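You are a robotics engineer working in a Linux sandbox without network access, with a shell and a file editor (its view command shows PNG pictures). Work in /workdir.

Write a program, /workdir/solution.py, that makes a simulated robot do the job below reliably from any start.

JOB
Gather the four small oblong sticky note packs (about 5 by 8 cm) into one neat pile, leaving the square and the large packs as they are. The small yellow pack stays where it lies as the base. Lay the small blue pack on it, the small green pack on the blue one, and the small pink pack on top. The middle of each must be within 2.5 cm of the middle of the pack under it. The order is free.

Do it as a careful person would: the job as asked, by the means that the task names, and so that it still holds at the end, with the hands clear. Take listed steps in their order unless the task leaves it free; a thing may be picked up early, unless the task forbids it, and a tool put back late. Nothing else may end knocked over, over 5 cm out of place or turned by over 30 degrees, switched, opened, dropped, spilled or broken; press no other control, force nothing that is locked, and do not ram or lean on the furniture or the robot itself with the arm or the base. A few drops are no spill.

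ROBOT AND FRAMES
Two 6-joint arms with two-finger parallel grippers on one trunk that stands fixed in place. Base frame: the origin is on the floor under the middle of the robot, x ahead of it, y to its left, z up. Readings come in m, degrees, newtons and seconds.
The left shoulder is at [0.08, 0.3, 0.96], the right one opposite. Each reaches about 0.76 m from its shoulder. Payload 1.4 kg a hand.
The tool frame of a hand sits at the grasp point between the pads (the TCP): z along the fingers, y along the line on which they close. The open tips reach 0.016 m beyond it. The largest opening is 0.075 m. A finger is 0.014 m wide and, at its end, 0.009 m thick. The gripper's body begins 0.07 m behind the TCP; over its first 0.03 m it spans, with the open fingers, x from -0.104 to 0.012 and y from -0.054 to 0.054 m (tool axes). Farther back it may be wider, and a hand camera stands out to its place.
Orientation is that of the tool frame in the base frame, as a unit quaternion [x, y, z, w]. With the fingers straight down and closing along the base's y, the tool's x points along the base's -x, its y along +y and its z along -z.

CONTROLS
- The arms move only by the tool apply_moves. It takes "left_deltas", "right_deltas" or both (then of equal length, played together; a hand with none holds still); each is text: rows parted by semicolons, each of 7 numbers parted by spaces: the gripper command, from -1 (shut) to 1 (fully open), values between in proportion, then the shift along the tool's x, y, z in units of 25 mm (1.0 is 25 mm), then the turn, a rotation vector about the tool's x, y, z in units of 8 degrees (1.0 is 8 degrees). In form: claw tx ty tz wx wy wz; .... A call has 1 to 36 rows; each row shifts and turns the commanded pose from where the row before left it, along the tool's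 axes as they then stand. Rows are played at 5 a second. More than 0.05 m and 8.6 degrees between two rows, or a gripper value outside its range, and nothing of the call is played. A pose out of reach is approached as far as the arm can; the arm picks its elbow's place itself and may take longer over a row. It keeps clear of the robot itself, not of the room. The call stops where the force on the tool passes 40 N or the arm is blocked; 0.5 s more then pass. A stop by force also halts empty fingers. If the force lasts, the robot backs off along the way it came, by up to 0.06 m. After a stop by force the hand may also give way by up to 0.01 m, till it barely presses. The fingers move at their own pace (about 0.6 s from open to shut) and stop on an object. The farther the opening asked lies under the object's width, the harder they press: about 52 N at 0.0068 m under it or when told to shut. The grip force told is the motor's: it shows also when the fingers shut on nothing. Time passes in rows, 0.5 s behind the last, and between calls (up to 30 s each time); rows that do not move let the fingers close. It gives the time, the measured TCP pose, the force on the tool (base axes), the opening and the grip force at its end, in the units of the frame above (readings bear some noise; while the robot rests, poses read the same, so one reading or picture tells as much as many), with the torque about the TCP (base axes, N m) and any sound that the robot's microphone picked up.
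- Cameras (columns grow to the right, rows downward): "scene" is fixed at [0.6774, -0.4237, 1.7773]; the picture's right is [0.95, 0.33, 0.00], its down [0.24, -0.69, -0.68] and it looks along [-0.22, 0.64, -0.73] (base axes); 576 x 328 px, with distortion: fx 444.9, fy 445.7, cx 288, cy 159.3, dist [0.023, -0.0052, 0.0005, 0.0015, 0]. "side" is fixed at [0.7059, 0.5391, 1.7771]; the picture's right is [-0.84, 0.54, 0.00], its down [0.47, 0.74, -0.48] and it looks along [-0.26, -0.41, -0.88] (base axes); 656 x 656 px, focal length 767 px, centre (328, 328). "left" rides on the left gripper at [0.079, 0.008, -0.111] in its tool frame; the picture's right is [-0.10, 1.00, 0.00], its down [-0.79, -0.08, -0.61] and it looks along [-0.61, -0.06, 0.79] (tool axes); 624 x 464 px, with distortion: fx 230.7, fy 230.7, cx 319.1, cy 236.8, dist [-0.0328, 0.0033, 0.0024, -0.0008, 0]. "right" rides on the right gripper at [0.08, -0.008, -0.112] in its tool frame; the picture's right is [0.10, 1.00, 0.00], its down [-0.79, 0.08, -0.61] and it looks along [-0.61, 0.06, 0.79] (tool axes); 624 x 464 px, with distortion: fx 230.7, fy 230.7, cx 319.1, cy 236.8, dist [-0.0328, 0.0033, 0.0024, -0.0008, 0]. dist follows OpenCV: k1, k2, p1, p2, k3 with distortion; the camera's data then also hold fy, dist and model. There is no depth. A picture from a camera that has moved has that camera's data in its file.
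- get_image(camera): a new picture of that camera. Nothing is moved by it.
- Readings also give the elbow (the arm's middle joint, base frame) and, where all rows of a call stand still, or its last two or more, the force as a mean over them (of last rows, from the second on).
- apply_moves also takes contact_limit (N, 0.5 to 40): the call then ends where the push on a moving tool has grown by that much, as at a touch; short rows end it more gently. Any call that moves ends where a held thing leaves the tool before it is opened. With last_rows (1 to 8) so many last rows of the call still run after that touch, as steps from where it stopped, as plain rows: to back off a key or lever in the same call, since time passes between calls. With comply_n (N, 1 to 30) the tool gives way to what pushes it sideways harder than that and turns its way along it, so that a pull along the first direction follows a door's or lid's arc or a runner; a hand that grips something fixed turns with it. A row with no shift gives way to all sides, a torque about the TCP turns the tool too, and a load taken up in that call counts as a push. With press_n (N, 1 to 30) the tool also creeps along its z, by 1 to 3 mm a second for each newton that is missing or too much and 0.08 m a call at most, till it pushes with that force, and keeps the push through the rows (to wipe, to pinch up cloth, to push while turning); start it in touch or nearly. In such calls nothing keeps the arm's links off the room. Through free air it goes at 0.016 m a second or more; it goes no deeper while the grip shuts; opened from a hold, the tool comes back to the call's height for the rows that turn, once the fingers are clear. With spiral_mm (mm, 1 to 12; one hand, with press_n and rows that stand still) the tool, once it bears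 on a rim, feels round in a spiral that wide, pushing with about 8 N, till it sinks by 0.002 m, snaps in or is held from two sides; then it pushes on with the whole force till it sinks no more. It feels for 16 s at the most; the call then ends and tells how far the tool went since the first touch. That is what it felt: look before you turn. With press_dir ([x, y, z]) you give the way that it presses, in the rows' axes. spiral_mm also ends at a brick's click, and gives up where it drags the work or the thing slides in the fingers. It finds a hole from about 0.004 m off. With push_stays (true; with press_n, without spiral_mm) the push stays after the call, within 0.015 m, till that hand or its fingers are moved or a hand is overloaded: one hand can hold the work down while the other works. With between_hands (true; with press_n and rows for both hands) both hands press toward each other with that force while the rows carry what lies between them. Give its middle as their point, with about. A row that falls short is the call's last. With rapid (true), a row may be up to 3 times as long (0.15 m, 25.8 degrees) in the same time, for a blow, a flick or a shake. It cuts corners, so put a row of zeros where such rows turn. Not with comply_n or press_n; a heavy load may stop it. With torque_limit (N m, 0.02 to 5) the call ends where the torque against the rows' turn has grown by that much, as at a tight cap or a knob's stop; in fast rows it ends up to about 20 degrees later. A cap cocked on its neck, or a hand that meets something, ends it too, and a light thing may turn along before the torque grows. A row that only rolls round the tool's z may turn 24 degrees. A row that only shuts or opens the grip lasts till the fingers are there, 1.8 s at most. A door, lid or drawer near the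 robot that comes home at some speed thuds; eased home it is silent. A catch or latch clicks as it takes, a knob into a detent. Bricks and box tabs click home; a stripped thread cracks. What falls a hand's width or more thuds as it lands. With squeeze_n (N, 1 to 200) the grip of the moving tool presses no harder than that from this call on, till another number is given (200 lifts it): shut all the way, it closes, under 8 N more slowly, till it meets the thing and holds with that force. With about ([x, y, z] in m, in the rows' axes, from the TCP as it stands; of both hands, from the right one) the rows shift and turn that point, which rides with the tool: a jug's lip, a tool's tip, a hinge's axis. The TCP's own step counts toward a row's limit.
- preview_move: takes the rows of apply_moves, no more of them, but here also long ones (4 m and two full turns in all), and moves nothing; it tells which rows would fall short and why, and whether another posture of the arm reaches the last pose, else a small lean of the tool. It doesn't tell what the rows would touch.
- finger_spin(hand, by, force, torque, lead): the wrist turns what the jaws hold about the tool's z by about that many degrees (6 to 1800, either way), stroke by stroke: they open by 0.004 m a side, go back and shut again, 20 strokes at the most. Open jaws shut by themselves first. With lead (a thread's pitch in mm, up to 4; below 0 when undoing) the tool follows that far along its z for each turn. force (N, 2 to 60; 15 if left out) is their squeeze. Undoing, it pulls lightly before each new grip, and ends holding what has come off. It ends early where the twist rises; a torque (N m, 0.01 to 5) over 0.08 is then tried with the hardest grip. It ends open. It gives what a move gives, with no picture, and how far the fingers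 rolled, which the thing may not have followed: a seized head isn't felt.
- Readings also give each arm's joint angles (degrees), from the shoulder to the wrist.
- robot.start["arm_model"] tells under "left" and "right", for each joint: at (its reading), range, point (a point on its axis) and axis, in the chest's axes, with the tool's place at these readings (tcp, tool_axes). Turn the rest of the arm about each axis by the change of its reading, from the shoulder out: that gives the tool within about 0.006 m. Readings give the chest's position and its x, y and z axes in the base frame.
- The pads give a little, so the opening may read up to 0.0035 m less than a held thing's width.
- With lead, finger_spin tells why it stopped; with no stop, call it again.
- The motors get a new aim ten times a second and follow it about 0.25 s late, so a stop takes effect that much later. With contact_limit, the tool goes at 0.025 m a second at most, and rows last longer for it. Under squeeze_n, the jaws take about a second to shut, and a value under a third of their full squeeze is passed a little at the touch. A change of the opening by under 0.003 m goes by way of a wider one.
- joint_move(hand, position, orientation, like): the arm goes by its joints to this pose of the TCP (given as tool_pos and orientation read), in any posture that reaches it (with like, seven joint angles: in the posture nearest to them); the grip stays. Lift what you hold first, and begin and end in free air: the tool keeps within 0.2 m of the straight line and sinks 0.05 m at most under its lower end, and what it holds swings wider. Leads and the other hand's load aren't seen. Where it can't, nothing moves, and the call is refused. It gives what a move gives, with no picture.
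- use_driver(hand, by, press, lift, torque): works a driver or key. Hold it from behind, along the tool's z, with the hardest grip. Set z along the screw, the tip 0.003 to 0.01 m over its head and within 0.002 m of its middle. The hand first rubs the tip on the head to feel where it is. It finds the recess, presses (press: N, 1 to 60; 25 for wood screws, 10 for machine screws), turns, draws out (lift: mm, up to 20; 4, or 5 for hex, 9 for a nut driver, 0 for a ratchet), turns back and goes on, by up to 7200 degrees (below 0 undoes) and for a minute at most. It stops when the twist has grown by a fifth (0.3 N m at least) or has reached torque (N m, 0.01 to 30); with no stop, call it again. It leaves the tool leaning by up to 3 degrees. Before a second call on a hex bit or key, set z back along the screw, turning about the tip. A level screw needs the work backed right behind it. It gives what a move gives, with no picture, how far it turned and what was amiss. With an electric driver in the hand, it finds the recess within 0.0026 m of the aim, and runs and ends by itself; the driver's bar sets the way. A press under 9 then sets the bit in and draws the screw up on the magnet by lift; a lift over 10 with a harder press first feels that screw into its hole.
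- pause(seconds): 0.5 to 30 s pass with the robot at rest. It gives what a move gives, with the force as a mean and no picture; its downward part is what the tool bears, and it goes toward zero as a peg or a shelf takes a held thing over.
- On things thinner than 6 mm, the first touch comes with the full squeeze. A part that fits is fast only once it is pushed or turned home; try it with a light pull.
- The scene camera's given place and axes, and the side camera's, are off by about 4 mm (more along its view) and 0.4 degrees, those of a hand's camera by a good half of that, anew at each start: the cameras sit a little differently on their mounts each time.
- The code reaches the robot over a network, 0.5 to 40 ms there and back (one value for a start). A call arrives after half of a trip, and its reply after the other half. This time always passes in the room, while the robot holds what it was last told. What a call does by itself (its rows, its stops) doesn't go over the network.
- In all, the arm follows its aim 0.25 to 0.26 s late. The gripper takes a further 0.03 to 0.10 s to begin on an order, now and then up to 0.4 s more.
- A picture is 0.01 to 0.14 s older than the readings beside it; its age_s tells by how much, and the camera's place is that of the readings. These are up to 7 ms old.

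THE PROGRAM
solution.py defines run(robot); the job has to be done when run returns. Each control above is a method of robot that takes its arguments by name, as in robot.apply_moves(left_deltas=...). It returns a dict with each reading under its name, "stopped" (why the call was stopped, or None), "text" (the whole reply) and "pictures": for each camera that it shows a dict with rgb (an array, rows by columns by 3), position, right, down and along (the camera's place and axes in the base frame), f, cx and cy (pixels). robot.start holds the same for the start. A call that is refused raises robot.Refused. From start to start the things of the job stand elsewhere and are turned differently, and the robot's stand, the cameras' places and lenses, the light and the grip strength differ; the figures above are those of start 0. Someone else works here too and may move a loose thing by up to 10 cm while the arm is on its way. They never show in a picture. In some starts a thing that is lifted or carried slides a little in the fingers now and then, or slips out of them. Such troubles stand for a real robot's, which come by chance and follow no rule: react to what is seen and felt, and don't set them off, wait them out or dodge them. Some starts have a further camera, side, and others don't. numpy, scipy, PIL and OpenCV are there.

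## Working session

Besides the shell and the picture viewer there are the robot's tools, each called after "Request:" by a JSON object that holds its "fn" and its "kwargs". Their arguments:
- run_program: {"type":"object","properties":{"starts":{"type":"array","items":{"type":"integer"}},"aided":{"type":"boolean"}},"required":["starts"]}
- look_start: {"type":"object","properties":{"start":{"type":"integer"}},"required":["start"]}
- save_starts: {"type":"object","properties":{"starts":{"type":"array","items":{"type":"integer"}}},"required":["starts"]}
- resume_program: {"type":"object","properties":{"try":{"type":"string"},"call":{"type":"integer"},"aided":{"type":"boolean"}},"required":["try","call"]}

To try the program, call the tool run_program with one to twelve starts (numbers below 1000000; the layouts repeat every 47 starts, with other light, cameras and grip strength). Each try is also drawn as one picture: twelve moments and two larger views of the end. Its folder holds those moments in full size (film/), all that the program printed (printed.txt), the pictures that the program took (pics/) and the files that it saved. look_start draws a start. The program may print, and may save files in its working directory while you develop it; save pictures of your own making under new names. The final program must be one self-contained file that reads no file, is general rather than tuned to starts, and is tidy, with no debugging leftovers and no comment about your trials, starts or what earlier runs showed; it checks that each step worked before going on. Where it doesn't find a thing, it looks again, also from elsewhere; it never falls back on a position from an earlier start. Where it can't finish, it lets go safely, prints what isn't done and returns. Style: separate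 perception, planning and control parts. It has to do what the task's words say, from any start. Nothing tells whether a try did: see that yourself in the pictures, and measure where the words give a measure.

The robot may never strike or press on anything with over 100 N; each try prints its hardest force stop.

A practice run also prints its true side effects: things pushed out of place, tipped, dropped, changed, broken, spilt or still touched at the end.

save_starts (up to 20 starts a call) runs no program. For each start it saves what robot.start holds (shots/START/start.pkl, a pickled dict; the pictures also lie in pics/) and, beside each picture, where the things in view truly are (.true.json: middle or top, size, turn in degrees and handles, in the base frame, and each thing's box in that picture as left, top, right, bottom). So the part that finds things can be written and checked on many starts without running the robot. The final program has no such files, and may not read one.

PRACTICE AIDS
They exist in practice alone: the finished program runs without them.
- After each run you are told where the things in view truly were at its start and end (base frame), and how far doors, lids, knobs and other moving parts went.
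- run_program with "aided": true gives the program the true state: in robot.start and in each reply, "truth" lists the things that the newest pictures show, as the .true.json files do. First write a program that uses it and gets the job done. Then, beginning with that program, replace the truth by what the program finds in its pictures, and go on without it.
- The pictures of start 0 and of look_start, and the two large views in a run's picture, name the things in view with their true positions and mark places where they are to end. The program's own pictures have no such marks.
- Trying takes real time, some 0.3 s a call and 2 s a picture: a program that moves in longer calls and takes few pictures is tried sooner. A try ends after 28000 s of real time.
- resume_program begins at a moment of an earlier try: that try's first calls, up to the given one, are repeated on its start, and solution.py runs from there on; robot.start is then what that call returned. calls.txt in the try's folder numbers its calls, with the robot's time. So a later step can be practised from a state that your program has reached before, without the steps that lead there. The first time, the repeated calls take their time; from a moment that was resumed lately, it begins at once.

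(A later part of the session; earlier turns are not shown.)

```bash
cd /workdir && cat src/a_head.py src/b_vision.py
```

```text
import copy

import cv2
import numpy as np
from numpy.lib.stride_tricks import sliding_window_view
from scipy.spatial.transform import Rotation

BASE = "yellow"
LAYERS = ("blue", "green", "pink")           # from the bottom up
COLOURS = (BASE,) + LAYERS
PAPER = np.array([0.076, 0.051, 0.009])      # the coloured block of a small pack
WRAPPED = np.array([0.079, 0.054, 0.010])    # the same with its film
THICK = WRAPPED[2]
UP = np.array([0.0, 0.0, 1.0])


def rotation(vector):
    return Rotation.from_rotvec(vector).as_matrix()


def direction(angle):
    return np.stack([np.cos(angle), np.sin(angle), np.zeros_like(angle)], -1)


def times(length, vector):
    return np.asarray(length)[..., None] * vector


def combinations(*choices):
    """Every combination of the choices, as one flat array per choice."""
    return [grid.ravel() for grid in np.meshgrid(*choices, indexing="ij")]


def fold(angle):
    """An angle between two undirected lines, within a quarter turn of zero."""
    return (angle + np.pi / 2) % np.pi - np.pi / 2


class Pose:
    """Place and axes of a frame, or of many."""

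    def __init__(self, place, axes):
        self.place, self.axes = np.array(place, float), np.array(axes, float)

    def apply(self, points):
        return self.place + np.einsum("...ij,...j->...i", self.axes, points)

    def then(self, inner):
        """The outer pose of a frame that is given within this one."""
        return Pose(self.apply(inner.place), self.axes @ inner.axes)

    def inverse(self):
        return Pose(-self.place @ self.axes, self.axes.T)


class Unfinished(Exception):
    """The job can't be taken any further."""


# ---------------------------------------------------------------------------
# Perception: pictures, box models and their fit
# ---------------------------------------------------------------------------

HUES = {"pink": (-35, 22), "yellow": (36, 68), "green": (72, 150), "blue": (172, 216)}
CORNERS = np.array([[x, y, z] for x in (-.5, .5) for y in (-.5, .5) for z in (0., 1.)])


class Box:
    """A pack: the middle of its underside, its axes and its size."""

    def __init__(self, colour, foot, axes, size):
        self.colour = colour
        self.foot = np.array(foot, float)
        self.axes = np.array(axes, float)
        self.size = np.array(size, float)

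    @property
    def yaw(self):
        return np.arctan2(self.axes[1, 0], self.axes[0, 0])

    @property
    def lean(self):
        return np.arccos(min(1.0, abs(self.axes[2, 2])))

    @property
    def top(self):
        return self.points(CORNERS)[:, 2].max()

    @property
    def pose(self):
        return Pose(self.foot, self.axes)

    def at(self, pose):
        return Box(self.colour, pose.place, pose.axes, self.size)

    def flat_at(self, height):
        return self.at(Pose([*self.foot[:2], height], rotation(UP * self.yaw)))

    def points(self, unit):
        return self.foot + (unit * self.size) @ self.axes.T

    def gap_to(self, points):
        """Level distance of points from the box's outline (negative inside)."""
        local = (np.asarray(points)[..., :2] - self.foot[:2]) @ rotation(UP * self.yaw)[:2, :2]
        over = np.abs(local) - self.size[:2] / 2
        return np.linalg.norm(np.maximum(over, 0), axis=-1) + np.minimum(over.max(-1), 0)

    def entry(self, origin, rays, grow=0.0):
        """Share of each ray's length at which it enters the box (inf for a miss)."""
        start = (origin - self.foot) @ self.axes - UP * self.size[2] / 2
        slope = rays @ self.axes
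        slope = np.where(np.abs(slope) < 1e-9, 1e-9, slope)
        half = self.size / 2 + grow
        one, two = (-half - start) / slope, (half - start) / slope
        near, far = np.minimum(one, two).max(1), np.maximum(one, two).min(1)
        return np.where((near < far) & (near > 0), near, np.inf)


class View:
    """A picture with its camera, and how strongly each pixel shows each pack colour."""

    def __init__(self, picture):
        self.place = np.array(picture["position"], float)
        self.axes = Rotation.from_matrix(np.column_stack(
            [picture["right"], picture["down"], picture["along"]])).as_matrix()
        self.focal = np.array([picture["f"], picture.get("fy", picture["f"])])
        self.centre = np.array([picture["cx"], picture["cy"]]) - 0.5
        self.dist = np.array(picture.get("dist", np.zeros(5)), float)
        self.rgb = self._balanced(np.asarray(picture["rgb"]))
        self.free = np.ones(self.rgb.shape[:2], np.uint8)   # 0 where the hand is in the way
        self.tint, self.strength, self.chroma = self._tints(self.rgb)
        self.backdrop = dict.fromkeys(COLOURS, 0 * self.free)   # 1 where a large pack should show

    @staticmethod
    def _balanced(rgb):
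        """The picture without its colour cast, and with its overexposed channels made up."""
        image = rgb.astype(np.float32) / 255
        clipped = np.clip((image - 0.96) / 0.03, 0, 1)
        pixels = image[::3, ::3].reshape(-1, 3)
        high = pixels.max(1)
        grey = pixels[(high > 0.12) & (high < 0.95) & (pixels.min(1) > 0.65 * high)]
        if len(grey) > 100:
            image /= np.median(grey / grey.mean(1, keepdims=True), axis=0)
        made_up = image.max(2) + np.maximum(image.min(2) - 0.5, 0) / 4
        return image + clipped * (made_up[..., None] - image)

    @staticmethod
    def _tints(image):
        """Per colour, a measure that discounts shade and one that does not; and the chroma."""
        image = cv2.GaussianBlur(image, (0, 0), 0.6)
        red, green, blue = cv2.split(image)
        hue, saturation, value = cv2.split(cv2.cvtColor(image, cv2.COLOR_RGB2HSV))
        washed_out_green = (value > 1) & (np.abs(saturation - 0.24) < 0.1) & (np.abs(hue - 65) < 12)
        hue[washed_out_green] = 85
        chroma = np.array([red - (green + blue) / 2, 0.87 * (green - blue)]) / (value + 0.4)
        tint, strength = {}, {}
        for colour, (low, high) in HUES.items():
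            off = np.abs((hue - (low + high) / 2 + 180) % 360 - 180)
            window = np.clip(((high - low) / 2 - off) / 8 + 0.5, 0, 1)
            strength[colour] = saturation * value * window * (1.5 if colour == "green" else 1)
            tint[colour] = strength[colour] / (value + 0.4)
        return tint, strength, chroma

    def project(self, points):
        return self.pixels((points - self.place) @ self.axes)

    def pixels(self, local):
        flat = np.clip(local[..., :2] / np.maximum(local[..., 2:], 1e-4), -2.5, 2.5)
        x, y = flat[..., 0], flat[..., 1]
        k1, k2, p1, p2, k3 = self.dist
        r2 = x * x + y * y
        gain = 1 + r2 * (k1 + r2 * (k2 + r2 * k3))
        bent = np.stack([x * gain + 2 * p1 * x * y + p2 * (r2 + 2 * x * x),
                         y * gain + 2 * p2 * x * y + p1 * (r2 + 2 * y * y)], -1)
        return bent * self.focal + self.centre

    def rays(self, pixels):
        """The pixels' lines of sight, in the camera's axes."""
        flat = cv2.undistortPoints(((pixels - self.centre) / self.focal).reshape(-1, 1, 2),
                                   np.eye(3), self.dist).reshape(-1, 2)
        return np.column_stack([flat, np.ones(len(flat))])

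    def on_plane(self, pixels, height):
        return landing(self.place, self.rays(pixels) @ self.axes.T, height)

    def grid(self, step):
        """Evenly spread pixel positions, in rows and columns."""
        rows, columns = (np.arange((step - 1) / 2, size, step) for size in self.free.shape)
        return np.stack(np.meshgrid(columns, rows), -1)

    def shows(self, pixels):
        return sample(self.free, pixels, cv2.INTER_NEAREST) > 0

    def evidence(self, colour, covers=()):
        """Two images: how far a pixel speaks for lying within a pack, and for lying beside it."""
        shown = (np.clip(self.tint[colour] / 0.1 - 0.3, 0, 1) - 0.4) * self.free
        for cover in covers:
            self.paint(shown, cover.points(CORNERS), 0)
        explained = np.maximum(shown, 0) * self.backdrop[colour]
        return [cv2.GaussianBlur(image, (0, 0), 1.2)
                for image in (shown - 0.25 * explained, explained - shown)]

    def paint(self, image, points, value):
        """Fill the picture of the points' hull, unless it reaches behind the camera."""
        if ((points - self.place) @ self.axes[:, 2]).min() > 0.01:
            cv2.fillConvexPoly(image, cv2.convexHull(self.project(points).astype(np.int32)), value)


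def landing(origin, rays, height):
    """Where rays meet a level plane; far away for those that don't."""
    return origin + rays * (height - origin[..., 2:]) / np.minimum(rays[..., 2:], -0.001)


def sample(image, pixels, mode=cv2.INTER_LINEAR):
    """The image's values at pixel positions, zero outside it."""
    flat = pixels.reshape(-1, 2).astype(np.float32)
    padded = np.concatenate([flat, np.zeros((256 - len(flat) % 256, 2), np.float32)])
    values = cv2.remap(image, padded.reshape(-1, 256, 2), None, mode).ravel()
    return values[:len(flat)].reshape(pixels.shape[:-1])


class Outline:
    """Points along a box's silhouette in a view, and the colour edges found near them."""

    def __init__(self, view, box, others, reach):
        self.view, self.box = view, box
        self.unit, self.normal = self._silhouette()
        self.length = len(self.unit)
        points = box.points(self.unit)
        pixels = view.project(points)
        beyond = pixels + 3 * self.normal
        seen = (view.shows(beyond) & view.shows(pixels - 3 * self.normal)
                & (sample(view.backdrop[box.colour], beyond, cv2.INTER_NEAREST) == 0))
        rays = points - view.place
        for other in others:
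            if other is not box and np.linalg.norm(other.foot - box.foot) < 0.25:
                entry = other.entry(view.place, rays, 0.001)
                seen &= entry > 0.995 if other.colour != box.colour else np.isinf(entry)
        self.unit, self.normal, pixels = self.unit[seen], self.normal[seen], pixels[seen]
        self.visible = len(self.unit)
        offset, found = self._edges(pixels, reach)
        self.unit, self.normal = self.unit[found], self.normal[found]
        self.edge = pixels[found] + offset[found, None] * self.normal

    def _silhouette(self):
        corners = self.box.points(CORNERS)
        units, normals = [np.zeros((0, 3))], [np.zeros((0, 2))]
        if ((corners - self.view.place) @ self.view.axes[:, 2]).min() > 0.01:
            local = (corners - self.view.place) @ self.view.axes
            hull = cv2.convexHull((local[:, :2] / local[:, 2:] * 100).astype(np.float32),
                                  returnPoints=False).ravel()
            pixels = self.view.pixels(local)
            for a, b in zip(hull, np.roll(hull, -1)):
                length = np.linalg.norm(pixels[b] - pixels[a])
                count = int(np.clip((length - 2) / 3, 0, 14))
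                if count:
                    share = (np.arange(count) + 1.0) / (count + 1)
                    along = (pixels[b] - pixels[a]) / length
                    units.append(CORNERS[a] + share[:, None] * (CORNERS[b] - CORNERS[a]))
                    normals.append(np.tile([along[1], -along[0]], (count, 1)))
        return np.concatenate(units), np.concatenate(normals)

    def _edges(self, pixels, reach):
        """Along each outward normal: the clearest change of chroma at which the colour ends."""
        steps = np.arange(-reach - 4.5, reach + 4.6, 0.5)
        line = pixels[:, None] + steps[:, None] * self.normal[:, None]
        tint = sliding_window_view(sample(self.view.tint[self.box.colour], line), 17, axis=1)
        chroma = sliding_window_view(sample(self.view.chroma[0], line)
                                     + 1j * sample(self.view.chroma[1], line), 17, axis=1)
        change = np.abs(chroma[..., 5:8].mean(2) - chroma[..., 9:12].mean(2))
        inside = tint[..., :7].max(2)
        ending = (inside > 0.06) * (1 - tint[..., 11:14].mean(2) / (inside + 1e-6))
        steps = steps[8:-8]
        peak = (change[:, 1:-1] >= change[:, :-2]) & (change[:, 1:-1] > change[:, 2:])
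        merit = peak * (change * ending * (ending > 0.3) * (change > 0.03)
                        * (1 - 0.5 * np.abs(steps) / reach))[:, 1:-1]
        best, rows = merit.argmax(1) + 1, np.arange(len(pixels))
        before, at, after = (change[rows, best + shift] for shift in (-1, 0, 1))
        offset = steps[best] + 0.25 * (after - before) / np.maximum(2 * at - before - after, 1e-6)
        return offset - EDGE_BIAS, merit.max(1) > 0

    def misfit(self):
        return ((self.view.project(self.box.points(self.unit)) - self.edge) * self.normal).sum(1)

    def support(self):
        """How many silhouette points lie on an edge."""
        distance = np.linalg.norm(self.box.points(self.unit) - self.view.place, axis=1)
        return (np.abs(self.misfit()) < np.maximum(1.5, 0.0012 * self.view.focal[0] / distance)).sum()


EDGE_BIAS = 0.3     # pixels by which a bright pack spreads over a dark ground


def freedom(shift=0.0, rise=0.0, lean=0.0, yaw=0.0, size=0.0, thickness=0.0):
    """How far a box is expected to be off, in the order of its nine unknowns."""
    return np.array([shift, shift, rise, lean, lean, yaw, size, size, thickness])


def fit(views, boxes, loose_views=(), loose_boxes=(), reaches=(6, 4, 3, 2), others=(),
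        rise=0.0):
    """Move cameras and boxes until the silhouettes lie on the colour edges.

    loose_views and loose_boxes pair those that may move with their expected errors;
    with `rise`, all boxes may also go up or down together. Returns that common rise.
    """
    slot, spreads = {}, [np.array([rise])]
    for thing, spread in list(loose_views) + list(loose_boxes):
        slot[id(thing)] = sum(len(s) for s in spreads)
        spreads.append(np.asarray(spread, float))
    spread = np.concatenate(spreads)
    total = np.zeros(len(spread))
    for reach in reaches:
        outlines = [Outline(view, box, list(boxes) + list(others), reach)
                    for view in views for box in boxes]
        outlines = [outline for outline in outlines if len(outline.unit)]
        for _ in range(3 if outlines else 0):
            matrix, vector = np.eye(len(spread)), -total
            for outline in outlines:
                index, slopes = _slopes(outline, slot)
                slopes = slopes * spread[index]
                misfit = outline.misfit()
                weight = 1 / (1 + (misfit / (0.3 * reach + 0.2)) ** 2) ** 2
                matrix[np.ix_(index, index)] += slopes.T @ (slopes * weight[:, None])
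                vector[index] -= slopes.T @ (misfit * weight)
            step = np.linalg.solve(matrix, vector)
            total += step
            step *= spread
            for view, _ in loose_views:
                part = step[slot[id(view)]:]
                view.place = view.place + part[:3]
                view.axes = rotation(part[3:6]) @ view.axes
            for box, _ in loose_boxes:
                part = step[slot[id(box)]:]
                box.foot = box.foot + part[:3]
                box.axes = rotation(part[3:6]) @ box.axes
                box.size = np.maximum(box.size + part[6:9], 0.004)
            for box in boxes:
                box.foot = box.foot + UP * step[0]
    return total[0] * rise


def _slopes(outline, slot):
    """Which unknowns an outline's misfits depend on, and how."""
    view, box = outline.view, outline.box
    points = box.points(outline.unit)
    moved = view.project(points[:, None] + 1e-5 * np.eye(3)) - view.project(points)[:, None]
    pull = (moved * outline.normal[:, None]).sum(2) / 1e-5
    index, columns = [0], [pull[:, 2:]]
    if id(view) in slot:
        index += range(slot[id(view)], slot[id(view)] + 6)
        columns += [-pull, -np.cross(points - view.place, pull)]
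    if id(box) in slot:
        index += range(slot[id(box)], slot[id(box)] + 9)
        columns += [pull, np.cross(points - box.foot, pull), pull @ box.axes * outline.unit]
    return index, np.hstack(columns)


def patches(view, colour, height):
    """Boxes standing at `height`, as first guesses for the patches of one colour."""
    strength = view.strength[colour] * view.free
    guesses = []
    for level in (0.07, 0.11, 0.16, 0.22, 0.29, 0.37):
        mask = cv2.morphologyEx((strength > level).astype(np.uint8), cv2.MORPH_OPEN,
                                np.ones((3, 3), np.uint8))
        for contour in cv2.findContours(mask, cv2.RETR_EXTERNAL, cv2.CHAIN_APPROX_NONE)[0]:
            area = cv2.contourArea(contour)
            if area < 40:
                continue
            points = view.on_plane(contour[:, 0].astype(float), height + PAPER[2] * 0.6)
            flat = (points[:, :2] * 1000).astype(np.float32)
            middle, sides, angle = cv2.minAreaRect(flat)
            if (min(sides) < 28 or max(sides) > 165 or np.hypot(*middle) > 1100
                    or cv2.contourArea(flat) < 0.6 * sides[0] * sides[1]):
                continue
            yaw = np.radians(angle + (90 if sides[1] > sides[0] else 0))
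            box = Box(colour, [middle[0] / 1000, middle[1] / 1000, height], rotation(UP * yaw),
                      [max(sides) / 1000, min(sides) / 1000, PAPER[2]])
            if not any(alike(box, guess, 0.007) for guess in guesses):
                guesses.append(box)
    return guesses


def alike(first, second, tolerance):
    """Whether two boxes have much the same outline."""
    corners = first.points(CORNERS)[:, None, :2] - second.points(CORNERS)[:, :2]
    return np.linalg.norm(corners, axis=2).min(1).max() < tolerance


def clearness(view, box):
    """Share of a box's whole silhouette on which its colour ends at no other pack's."""
    outline = Outline(view, box, (), 2)
    if outline.length < 8:
        return 0.0
    beyond = outline.edge + 3 * outline.normal
    bare = np.max([sample(tint, beyond) for tint in view.tint.values()], axis=0) < 0.1
    return ((np.abs(outline.misfit()) < 1.5) * (0.4 + 0.6 * bare)).sum() / outline.length


def filled(view, box):
    """Share of the visible top of a box that has its colour."""
    grid = np.linspace(-0.35, 0.35, 5)
    pixels = view.project(box.points(np.array([[x, y, 1.0] for x in grid for y in grid])))
    seen = view.shows(pixels)
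    return (sample(view.tint[box.colour], pixels[seen]) > 0.05).mean() if seen.any() else 0.0


def agreement(view, box, others=()):
    """Share of a box's visible silhouette that lies on edges, and the share that is visible."""
    outline = Outline(view, box, others, 4)
    return outline.support() / max(outline.visible, 1), outline.visible / max(outline.length, 1)


def likeness(view, box, others=()):
    """Where a box's picture and its colour coincide, as a share of where either is found.

    Pixels that large packs of that colour account for count little.
    """
    pixels = view.grid(3).reshape(-1, 2)
    pixels = pixels[view.shows(pixels)]
    rays = view.rays(pixels) @ view.axes.T
    near = np.isfinite(box.entry(view.place, rays, 0.022))
    pixels, rays = pixels[near], rays[near]
    inside = np.isfinite(entry := box.entry(view.place, rays))
    for other in others:
        inside &= entry <= other.entry(view.place, rays)
    tint = sample(view.tint[box.colour], pixels)
    shown = tint > np.clip(0.45 * np.percentile([0, *tint], 95), 0.06, 0.11)
    own = shown & (sample(view.backdrop[box.colour], pixels, cv2.INTER_NEAREST) == 0)
    either = np.where(own | inside & ~shown, 1, 0.3 * inside)
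    return (inside & own).sum() / (either.sum() + 1)


class Probes:
    """Points within a box and on rings around it, in units of its size."""

    def __init__(self, along, across, layers, rings):
        self.inner = np.column_stack(combinations(along, across, layers))
        ring = [point for end, side in rings
                for point in [(0.8 * x, y) for x in along[::2] for y in (-side, side)]
                + [(x, 0.8 * y) for x in (-end, end) for y in across[::2]]]
        self.points = np.concatenate([self.inner] + [np.insert(ring, 2, z, 1) for z in (0, 1)])

    def coverage(self, evidence, pixels, exposed=True):
        """For many pictures of the points: how well a colour fills the box and ends with it."""
        within, beside = map(sample, evidence, np.split(pixels, [len(self.inner)], axis=1))
        return (within * exposed).sum(1) + beside.reshape(len(pixels), 2, -1).max(1).sum(1)

    def exposed(self, view, box, others):
        """Which of the inner points a view shows."""
        points = box.points(self.inner)
        seen = view.shows(view.project(points))
        for other in others:
            if other is not box:
                seen &= other.entry(view.place, points - view.place, 0.001) > 1
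        return seen


FINE = Probes([-.47, -.32, -.16, 0, .16, .32, .47], [-.455, -.25, 0, .25, .455], [.15, .85],
              [(.533, .55), (.62, .68)])
COARSE = Probes([-.38, 0, .38], [-.33, 0, .33], [.7], [(.64, .7)])


def evolve(score, spread, tries, seeds=()):
    """The best of some unknowns around zero, by a random search that narrows."""
    random = np.random.default_rng(0)
    draws = random.normal(size=(tries, len(spread))) * spread
    draws[:len(seeds) + 1] = [0 * spread, *seeds]
    for narrowing in (0.4, 0.28, 0.18, 0.11, 0.06, 0.03):
        draws = np.repeat(draws[np.argsort(-score(draws))[:tries // 40]], 40, axis=0)
        fresh = np.arange(len(draws)) % 40 > 0
        draws[fresh] += random.normal(size=draws[fresh].shape) * spread * narrowing
    return draws[score(draws).argmax()]


def align(view, boxes, spread, probes, tries, others=(), penalty=None):
    """Coarse search for the camera pose under which the boxes cover their colours."""
    evidence = {colour: view.evidence(colour) for colour in {box.colour for box in boxes}}
    shown = [probes.exposed(view, box, others) for box in boxes]

    def score(draws):
        axes = rotation(draws[:, 3:]) @ view.axes
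        total = -0.004 * len(probes.points) * ((draws / spread) ** 2).sum(1)
        if penalty:
            total -= penalty(view.place + draws[:, :3], axes)
        for box, seen in zip(boxes, shown):
            local = (box.points(probes.points) - view.place - draws[:, None, :3]) @ axes
            total += probes.coverage(evidence[box.colour], view.pixels(local), seen)
        return total

    best = evolve(score, spread, tries)
    view.place, view.axes = view.place + best[:3], rotation(best[3:]) @ view.axes


def search(view, box, poses, spread, covers=(), seeds=(), tries=1200):
    """The box where it best covers its colour; `poses` turns rows of unknowns into poses."""
    evidence = view.evidence(box.colour, covers)

    def score(draws):
        pose = poses(draws)
        points = pose.place[:, None] + FINE.points * box.size @ pose.axes.transpose(0, 2, 1)
        return (FINE.coverage(evidence, view.project(points))
                - 0.8 * np.linalg.norm(draws / spread, axis=1))

    pose = poses(evolve(score, spread, tries, seeds)[None])
    return box.at(Pose(pose.place[0], pose.axes[0]))
```

```bash
cd /workdir && cat src/c_scene.py src/d_eyes.py
```

```text
# ---------------------------------------------------------------------------
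# Perception: the hand in its own picture, and the map of the shelf
# ---------------------------------------------------------------------------

# Two edges of a finger in tool axes, with y counted outward from its pad.
FINGER_EDGES = (np.array([[-6.3, 0, 14], [-14.8, 0, 4], [-27.2, 0, -15], [-40.6, 0, -35]]) / 1000,
                np.array([[7, 2.4, 12], [7, 5, -6], [7, 14.9, -35]]) / 1000)
FINGER_HULL = np.array([[8, -2, 19], [8, 5, 19], [-9, -2, 19], [-18, -2, 4], [-60, -2, -55],
                        [9, 30, -55], [9, -2, -55]]) / 1000

HAND_ERROR = np.array([0.006] * 3 + [np.radians(3.0)] * 3)    # true pose against the reading
HAND_DRIFT = np.array([0.004] * 3 + [np.radians(1.5)] * 3)    # its change from look to look


def on_fingers(shape, pose, gap):
    """A shape placed on each of the two fingers, in the base frame."""
    return [pose.apply((shape + [0, gap / 2, 0]) * [1, side, 1]) for side in (-1, 1)]


def mount_error(shots):
    """How far the hand camera sits from its given place, in tool axes.

    Found by laying the fingers' known edges on the pictures: (view, pose, gap) each.
    """
    edges = []
    for view, pose, gap in shots:
        grey = cv2.GaussianBlur(np.sqrt(view.rgb.mean(2)), (0, 0), 0.8)
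        lines = [line for edge in FINGER_EDGES for line in on_fingers(edge, pose, gap)]
        share = (np.arange(6)[:, None] + 0.5) / 6
        pieces = [(a, b) for line in lines for a, b in zip(line, line[1:])]
        points = np.concatenate([a + share * (b - a) for a, b in pieces])
        along = np.repeat([view.project(b) - view.project(a) for a, b in pieces], 6, axis=0)
        edges.append((points, along / np.linalg.norm(along, axis=1, keepdims=True),
                      cv2.Sobel(grey, -1, 1, 0) / 8, cv2.Sobel(grey, -1, 0, 1) / 8))
    best = np.zeros(3)
    for step, count in ((0.0012, 6), (0.0003, 4)):
        line = np.arange(-count, count + 1) * step
        shifts = best + np.stack(np.meshgrid(line, line, line), -1).reshape(-1, 3)
        score = np.zeros(len(shifts))
        for (view, pose, _), (points, along, across, down) in zip(shots, edges):
            pixels = view.project(points - (shifts @ pose.axes.T)[:, None])
            slope = sample(across, pixels) * along[:, 1] - sample(down, pixels) * along[:, 0]
            score += np.sqrt(np.abs(slope) + 0.002).mean(1)
        best = shifts[(score * (1 - 0.004 * ((shifts / 0.0025) ** 2).sum(1))).argmax()]
    return best


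def candidates(view, height, colours=COLOURS):
    """Boxes of any size that fit the view's colour patches, with how clearly they do."""
    found = []
    for colour in colours:
        for box in patches(view, colour, height):
            fit([view], [box], (), [(box, freedom(0.01, yaw=0.3, size=0.01))], (4, 3, 2))
            if box.size[1] > box.size[0]:
                box.axes, box.size = box.axes @ rotation(UP * np.pi / 2), box.size[[1, 0, 2]]
            found.append((clearness(view, box) * filled(view, box), box))
    return sorted(found, key=lambda pair: -pair[0])


def smallness(box, scale=1.0, spread=0.005):
    """1 for a box with just the outline of a small pack, falling to 0 for others."""
    return np.exp(-0.5 * (((box.size[:2] * scale - PAPER[:2]) / spread) ** 2).sum())


def shelf_height(views, guess):
    """The height at which most colours show a patch with the size of a small pack."""
    heights = guess + np.arange(-0.2, 0.2, 0.004)
    votes = np.zeros(len(heights))
    for view in views:
        found = candidates(view, guess)
        scales = (view.place[2] - heights) / (view.place[2] - guess)
        for colour in COLOURS:
            votes += [max([clear * smallness(box, scale, 0.004) for clear, box in found
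                           if box.colour == colour], default=0) for scale in scales]
    return heights[votes.argmax()] if votes.max() > 0.5 else None


def overlap(first, second):
    """Share of the smaller of two outlines that the other covers."""
    shapes = [cv2.convexHull((box.points(CORNERS)[:, :2] * 1000).astype(np.float32))
              for box in (first, second)]
    return cv2.intersectConvexConvex(*shapes)[0] / min(cv2.contourArea(s) for s in shapes)


def lying_on(box, others):
    return [other for other in others
            if other.foot[2] > box.foot[2] + THICK / 3 and overlap(box, other) > 0.03]


def sort_out(views, height):
    """The small pack of each colour, as far as seen, and the other packs."""
    found = [pair for view in views for pair in candidates(view, height) if pair[0] > 0.4]
    small, others = {}, []
    for colour in COLOURS:
        rated = [(clear ** 2 * smallness(box), box) for clear, box in found if box.colour == colour]
        merit, box = max(rated, key=lambda pair: pair[0], default=(0, None))
        if merit > 0.2:
            small[colour] = Box(colour, box.foot, box.axes, PAPER)
    for _, box in sorted(found, key=lambda pair: -pair[0] ** 2 * pair[1].size[:2].prod()):
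        if all(overlap(box, known) < (0.3 if known.colour == box.colour else 0.7)
               for known in others + list(small.values())):
            others.append(box)
    return small, others


class Shelf:
    """The map: the shelf's height, the small packs, and the ground that other things take."""

    CELL, CELLS = 0.002, 500
    BLUR = 0.02          # a pack accounts for its colour less and less up to this distance

    def __init__(self, height, packs, large, views):
        self.height, self.packs = height, packs
        self.corner = (np.mean([box.foot[:2] for box in packs.values()], axis=0)
                       - self.CELL * self.CELLS / 2)
        self.taken = self._coloured_ground(views)
        self.nearness = {colour: np.clip(1 - self._distance(grid) / self.BLUR, 0, 1)
                         for colour, grid in self.taken.items()}
        taken = np.max(list(self.taken.values()), axis=0)
        self.clearance = self._distance(taken) - self._distance(1 - taken)
        middles = self._cells(np.array([box.foot for box in large + list(packs.values())]))
        safe = np.zeros((self.CELLS, self.CELLS), np.uint8)
        cv2.fillConvexPoly(safe, cv2.convexHull(middles.round().astype(np.int32)), 1)
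        self.brink = self._distance(safe)

    def _cells(self, points):
        return (points[..., :2] - self.corner) / self.CELL

    def _distance(self, grid):
        return np.minimum(cv2.distanceTransform(1 - grid, cv2.DIST_L2, 5) * self.CELL, 1.0)

    def _coloured_ground(self, views):
        """Per colour: the cells that show it, in all views, and hold no small pack."""
        line = np.arange(self.CELLS) * self.CELL
        ground = np.stack([*np.meshgrid(line + self.corner[0], line + self.corner[1]),
                           np.full((self.CELLS, self.CELLS), self.height + 0.007)], -1)
        shown = {colour: np.zeros(ground.shape[:2], bool) for colour in COLOURS}
        bare = np.zeros(ground.shape[:2], bool)
        for view in views:
            pixels, open_to_view = view.project(ground), view.free.copy()
            for box in self.packs.values():
                view.paint(open_to_view, box.points(CORNERS * [1.12, 1.18, 1.6] - 0.3 * UP), 0)
            seen = sample(open_to_view, pixels, cv2.INTER_NEAREST) > 0
            tints = {colour: sample(view.tint[colour], pixels) > 0.07 for colour in COLOURS}
            bare |= seen & ~np.any(list(tints.values()), axis=0)
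            for colour in COLOURS:
                shown[colour] |= seen & tints[colour]
        return {colour: cv2.morphologyEx((shown[colour] & ~bare).astype(np.uint8), cv2.MORPH_OPEN,
                                         np.ones((5, 5), np.uint8)) for colour in COLOURS}

    def backdrop(self, view):
        """Per colour: the pixels of a view at which large packs should show."""
        pixels = view.grid(4)
        cells = np.clip([self._cells(view.on_plane(pixels, self.height + rise))
                         for rise in (0, 0.007, 0.014)], -1, self.CELLS)
        return {colour: cv2.resize(cv2.dilate(
            sample(grid, cells, cv2.INTER_NEAREST).max(0).reshape(pixels.shape[:2]),
            np.ones((3, 3), np.uint8)), view.free.shape[::-1]) for colour, grid in self.taken.items()}

    def unexplained(self, view):
        """A function of camera places and axes: how much of the view's colour is on no pack."""
        pixels = view.grid(4).reshape(-1, 2)
        distance = np.linalg.norm(view.on_plane(pixels, self.height) - view.place, axis=1)
        area = (np.minimum(distance, 0.25) * 4 / view.focal[0]) ** 2 * (distance < 0.45)
        rays = {}
        for colour in COLOURS:
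            summed = np.cumsum(area * view.shows(pixels) * (sample(view.tint[colour], pixels) > 0.1))
            chosen = np.searchsorted(summed, np.arange(0.5e-4, summed[-1], 1e-4))
            if len(chosen):
                rays[colour] = view.rays(pixels[chosen])

        def amount(places, axes):
            total = 0
            for colour, local in rays.items():
                sights = places[:, None], local @ axes.transpose(0, 2, 1)
                near = [sample(self.nearness[colour], self._cells(landing(*sights, self.height + rise))
                               .clip(-1, self.CELLS)) for rise in (0.005, 0.015)]
                if box := self.packs.get(colour):
                    gap = box.gap_to(landing(*sights, box.top - 0.003))
                    near.append(np.clip(1 - gap / self.BLUR, 0, 1))
                total += 0.7 * (1 - np.max(near, axis=0)).sum(1)
            return total

        return amount

    def gap_to_large(self, points):
        return sample(self.clearance, self._cells(points))

    def gap(self, points, without=None):
        """Level distance from points to anything that stands higher than they are."""
        gap = np.where(points[..., 2] < self.height + 2 * THICK, self.gap_to_large(points), 1.0)
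        for box in self.besides(without):
            gap = np.where(points[..., 2] < box.top,
                           np.minimum(gap, box.gap_to(points) - 0.0015), gap)
        return gap

    def astray(self, points):
        """How far points lie outside the area between the packs, which is surely shelf."""
        return 1 - sample(1 - self.brink, self._cells(points))

    def besides(self, colour):
        return [box for box in self.packs.values() if box.colour != colour]

    def resting(self, places, yaws, supports, large):
        """The poses in which packs come to lie at level places; large packs are `large` high."""
        sole = np.array([[x, y, 0] for x in np.linspace(-0.034, 0.034, 7)
                         for y in np.linspace(-0.021, 0.021, 5)])
        turns = rotation(times(yaws, UP))
        points = places[:, None] + sole @ turns.transpose(0, 2, 1)
        ground = self.height + (self.gap_to_large(points) < 0) * large[:, None]
        for box in supports:
            top = box.foot[2] + THICK - (points - box.foot)[..., :2] @ box.axes[:2, 2]
            ground = np.where(box.gap_to(points) < 0, np.maximum(ground, top), ground)
        steps = [0, -.07, .07, -.14, .14, -.21, .21, -.3, .3, -.42, .42]
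        slopes = np.column_stack(combinations(steps, steps))
        heights = np.repeat(ground[:, :1], len(slopes), axis=1)
        uneven = np.ptp(ground, axis=1) > 0
        heights[uneven] = (ground[uneven, None] - slopes @ sole[:, :2].T).max(2)
        best = (heights + 0.001 * np.abs(slopes).sum(1)).argmin(1)
        lean = rotation(np.arctan(slopes[best]) @ [[0, -1, 0], [1, 0, 0]])
        return Pose(np.column_stack([places[:, :2], heights[np.arange(len(best)), best]]),
                    turns @ lean)


STRAYING = 0.14      # a pack is sought this far around the place where it was last seen
UNSURE = freedom(0.002, yaw=0.03)            # how well the map knows a pack that hasn't moved


class Eyes:
    """Keeps the map of the packs, and the hand's true place in it, up to date."""

    def __init__(self, robot, arm):
        self.robot, self.arm = robot, arm
        self.shelf = None
        self.mount = np.zeros(3)     # the camera's error on its mount, in tool axes
        self.held = None             # the pack between the fingers, in the tool frame
        self.seen = set()            # the colours that the last look confirmed
        self.lost = {}               # packs that have left the place where they were last seen

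    @property
    def carried(self):
        """The held pack, in the map."""
        return self.held.at(self.arm.pose.then(self.held.pose))

    def holding(self):
        """Whether a pack is between the fingers; one that has slipped out counts as lost."""
        if self.held is not None and self.arm.gap < 0.8 * WRAPPED[1]:
            self.lost[self.held.colour], self.held = self.carried, None
        return self.held is not None

    def hand_view(self):
        """A new picture from the hand, with its camera where the hand is believed to be."""
        arm = self.arm
        arm.settle()
        view = View(self.robot.get_image(camera=arm.side)["pictures"][arm.side])
        view.on_hand = arm.read_pose.inverse().then(Pose(view.place, view.axes))
        self._seat(view, arm.pose, arm.gap)
        return view

    def _seat(self, view, hand, gap):
        camera = hand.then(Pose(view.on_hand.place + self.mount, view.on_hand.axes))
        view.place, view.axes = camera.place, camera.axes
        view.free[:] = 1
        for hull in on_fingers(FINGER_HULL, hand, gap):
            view.paint(view.free, hull, 0)

    def _hand_in(self, view):
        on_hand = Pose(view.on_hand.place + self.mount, view.on_hand.axes)
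        return Pose(view.place, view.axes).then(on_hand.inverse())

    def chart(self, shots, height, rough):
        """Make the map from (view, hand pose, gap) shots, given roughly placed packs."""
        if self.shelf is None:
            self.mount = mount_error(shots)
        for shot in shots:
            self._seat(*shot)
        views = [view for view, _, _ in shots]
        read = np.array([view.place for view in views])
        for index, view in enumerate(views):
            if index:
                view.place = view.place + views[0].place - read[0]
            align(view, rough, HAND_ERROR * np.repeat([2 if index else 5, 1], 3), COARSE, 2400)
            fit([view], rough, [(view, 3 * HAND_ERROR)], (), (10, 8, 6, 4))
        error = (read - [view.place for view in views]).mean(0)
        height += error[2]
        for view in views:
            view.place = view.place + error
        for _ in range(2):
            packs, large = sort_out(views, height)
            height += fit(views, list(packs.values()) + large,
                          [(view, HAND_ERROR) for view in views],
                          [(box, freedom(0.008, yaw=0.06)) for box in packs.values()]
                          + [(box, freedom(0.01, 0.005, 0, 0.1, 0.01, 0.008)) for box in large],
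                          (8, 6, 4, 3, 2, 2), rise=0.01)
        packs = {colour: box for colour, box in packs.items() if self._sure(views, box)}
        large = [box for box in large if box.size[:2].min() > 0.06 and self._sure(views, box)]
        if len(packs) >= 2:
            self.shelf = Shelf(height, packs, large, views)
            self.arm.seen_at(self._hand_in(views[-1]))

    @staticmethod
    def _sure(views, box):
        marks = [agreement(view, box) for view in views]
        marks = [share for share, visible in marks if visible > 0.6]
        return len(marks) > 0 and np.mean(marks) > 0.6

    def look(self, moved=None):
        """Take a picture and follow the hand and the packs; `moved` was just handled."""
        view, shelf = self.hand_view(), self.shelf
        view.backdrop = shelf.backdrop(view)
        if self.holding():
            self._follow_held(view)
        believed = Pose(view.place, view.axes)
        steady = self._locate(view, believed, moved)
        if moved:
            self.lose(moved)
        found = []
        for last in sorted(self.lost.values(), key=lambda box: box.foot[2]):
            if box := self._find(view, last, steady):
                found.append(self._enter(box))
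        if found:
            steady = self._locate(view, believed, *[box.colour for box in found])
        for last in sorted(shelf.besides(None), key=lambda box: -box.foot[2]):
            if last in found or self._agreement(view, last)[1] < 0.25:
                continue
            if lying_on(last, shelf.besides(None) + list(self.lost.values())):
                if last not in steady and (box := self._follow_covered(view, last)):
                    steady.append(self._enter(box))
            elif last in steady:
                box = self._doubtful(view, last) and self._find(view, last, steady)
                if box and not alike(box, last, 0.009):
                    steady.remove(last)
                    found.append(self._enter(box))
            elif box := self._find(view, last, steady):
                found.append(self._enter(box))
            elif self._absent(view, last):
                self.lose(last.colour)
        fit([view], steady + found, [(view, HAND_DRIFT)],
            [(box, UNSURE) for box in steady]
            + [(box, self._looseness(box)) for box in found], (8, 5, 4, 3, 2), shelf.besides(None))
        self.seen = {box.colour for box in steady + found if self._agreement(view, box)[0] > 0.4}
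        self.arm.seen_at(self._hand_in(view))

    def lose(self, colour):
        if colour in self.shelf.packs:
            self.lost[colour] = self.shelf.packs.pop(colour)

    def _enter(self, box):
        self.shelf.packs[box.colour] = box
        self.lost.pop(box.colour, None)
        return box

    def _agreement(self, view, box):
        return agreement(view, box, self.shelf.besides(box.colour))

    def _doubtful(self, view, box):
        """Whether a pack that is near and in good view matches its model only so-so."""
        share, visible = self._agreement(view, box)
        return (visible > 0.4 and np.linalg.norm(box.foot - view.place) < 0.25
                and min(share, likeness(view, box, self.shelf.besides(box.colour))) < 0.75)

    def _absent(self, view, box):
        """Whether a pack's colour is missing where the view should show it."""
        points = box.points(FINE.inner)[FINE.exposed(view, box, self.shelf.besides(None))]
        return len(points) >= 12 and sample(view.evidence(box.colour)[0],
                                           view.project(points)).mean() < -0.05

    def _locate(self, view, believed, *unsure):
        """Place the camera by the packs that lie where they did; returns those packs."""
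        packs = self.shelf.besides(None)
        view.place, view.axes = believed.place, believed.axes
        steady = [box for box in packs
                  if box.colour not in unsure and self._agreement(view, box)[1] > 0.25]
        unexplained = self.shelf.unexplained(view)
        while True:
            align(view, steady, HAND_DRIFT * 1.3, FINE, 800, packs, unexplained)
            fit([view], steady, [(view, HAND_DRIFT)], (), (8, 6, 4, 3), packs)
            shares = [self._agreement(view, box)[0] for box in steady]
            if min(shares, default=1) > 0.45:
                break
            del steady[np.argmin(shares)]
            view.place, view.axes = believed.place, believed.axes
        view.backdrop = self.shelf.backdrop(view)
        return steady

    def _follow_held(self, view):
        """Measure how the held pack sits between the fingers, and hide it from the view."""
        hand, close = self._hand_in(view), copy.copy(view)
        close.free = np.ones_like(view.free)
        close.tint = {colour: 1.4 * tint for colour, tint in view.tint.items()}   # it is in shade
        last = hand.then(self.held.pose)

        def slipped(draws):
            along, up, pitch = draws.T
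            return last.then(Pose(np.column_stack([along, 0 * up, up]),
                                  rotation(times(pitch, np.array([0, 1, 0])))))

        box = search(close, self.held, slipped, np.array([0.008, 0.003, 0.1]), tries=800)
        fit([close], [box], (), [(box, freedom(0.003, 0.002, 0.04, 0.02))], (8, 6, 4, 3, 2))
        if agreement(close, box)[0] > 0.4:
            self.held = box.at(hand.inverse().then(box.pose))
        view.paint(view.free, box.points(CORNERS * [1.06, 1.08, 1.3] - 0.15 * UP), 0)

    def _follow_covered(self, view, last):
        """A pack that was nudged under another, measured anew; or None."""
        others = self.shelf.besides(last.colour)

        def nudged(draws):
            return Pose(last.foot + draws * [1, 1, 0], rotation(times(draws[:, 2], UP)) @ last.axes)

        box = search(view, last, nudged, np.array([0.005, 0.005, 0.08]), lying_on(last, others),
                     tries=400)
        fit([view], [box], (), [(box, freedom(0.004, yaw=0.06))], (5, 4, 3, 2), others)
        return box if self._agreement(view, box)[0] > 0.6 else None

    def _find(self, view, last, steady):
        """A pack, as the view shows it near where it last was; or None."""
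        others = self.shelf.besides(last.colour)
        marks = [box for box in steady if box is not last]
        best, found = 0, None
        for box, handicap in self._guesses(view, last):
            trial = copy.copy(view)
            fit([trial], [box] + marks, [(trial, HAND_DRIFT)], [(box, self._looseness(box))],
                (8, 6, 4, 3, 2), others)
            (share, visible), like = agreement(trial, box, others), likeness(trial, box, others)
            merit = like + share / 3 - handicap
            if (merit > best and visible > (0.25 if alike(box, last, 0.015) else 0.4)
                    and np.hypot(*(box.foot - last.foot)[:2]) < STRAYING):
                best, found = merit, box if min(share, like) > 0.45 and share + like > 1.25 else None
                if min(share, like) > 0.85:
                    break
        return found

    def _guesses(self, view, last):
        """How a pack may lie, each with a handicap: as it did, at rest elsewhere, propped up."""
        shelf, colour = self.shelf, last.colour
        others = shelf.besides(colour)
        covers = [other for other in others if other.foot[2] > last.foot[2] + THICK / 2]
        supports = [other for other in others if other not in covers]

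        def lying(draws):
            return shelf.resting(last.foot + draws[:, :3] * [1, 1, 0], last.yaw + draws[:, 2],
                                 supports, np.where(draws[:, 3] > 0.5, 2 * THICK, THICK))

        def propped(draws):
            axes = rotation(draws[:, 2:]) @ rested.axes
            rise = (np.abs(axes[:, 2, :2]) - np.abs(rested.axes[2, :2])) @ rested.size[:2] / 2
            return Pose(rested.foot + np.column_stack([draws[:, :2], rise]), axes)

        if colour not in self.lost:
            yield copy.copy(last), 0.0
        seeds = [[*(box.foot - last.foot)[:2], fold(box.yaw - last.yaw), 0]
                 for box in patches(view, colour, shelf.height)
                 if np.hypot(*(box.foot - last.foot)[:2]) < STRAYING]
        rested = search(view, last, lying, np.array([0.035, 0.035, 0.6, 1]), covers, seeds)
        yield copy.copy(rested), 0.05
        tipped = search(view, rested, propped, np.array([0.01, 0.01, 0.17, 0.17, 0.25]), covers)
        if np.linalg.norm(tipped.axes[:, 2] - rested.axes[:, 2]) > 0.08:
            yield tipped, 0.11

    @staticmethod
    def _looseness(box):
        return freedom(0.015, 0.003, 0.06, 0.2) if box.lean > 0.03 else freedom(0.015, yaw=0.2)
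```

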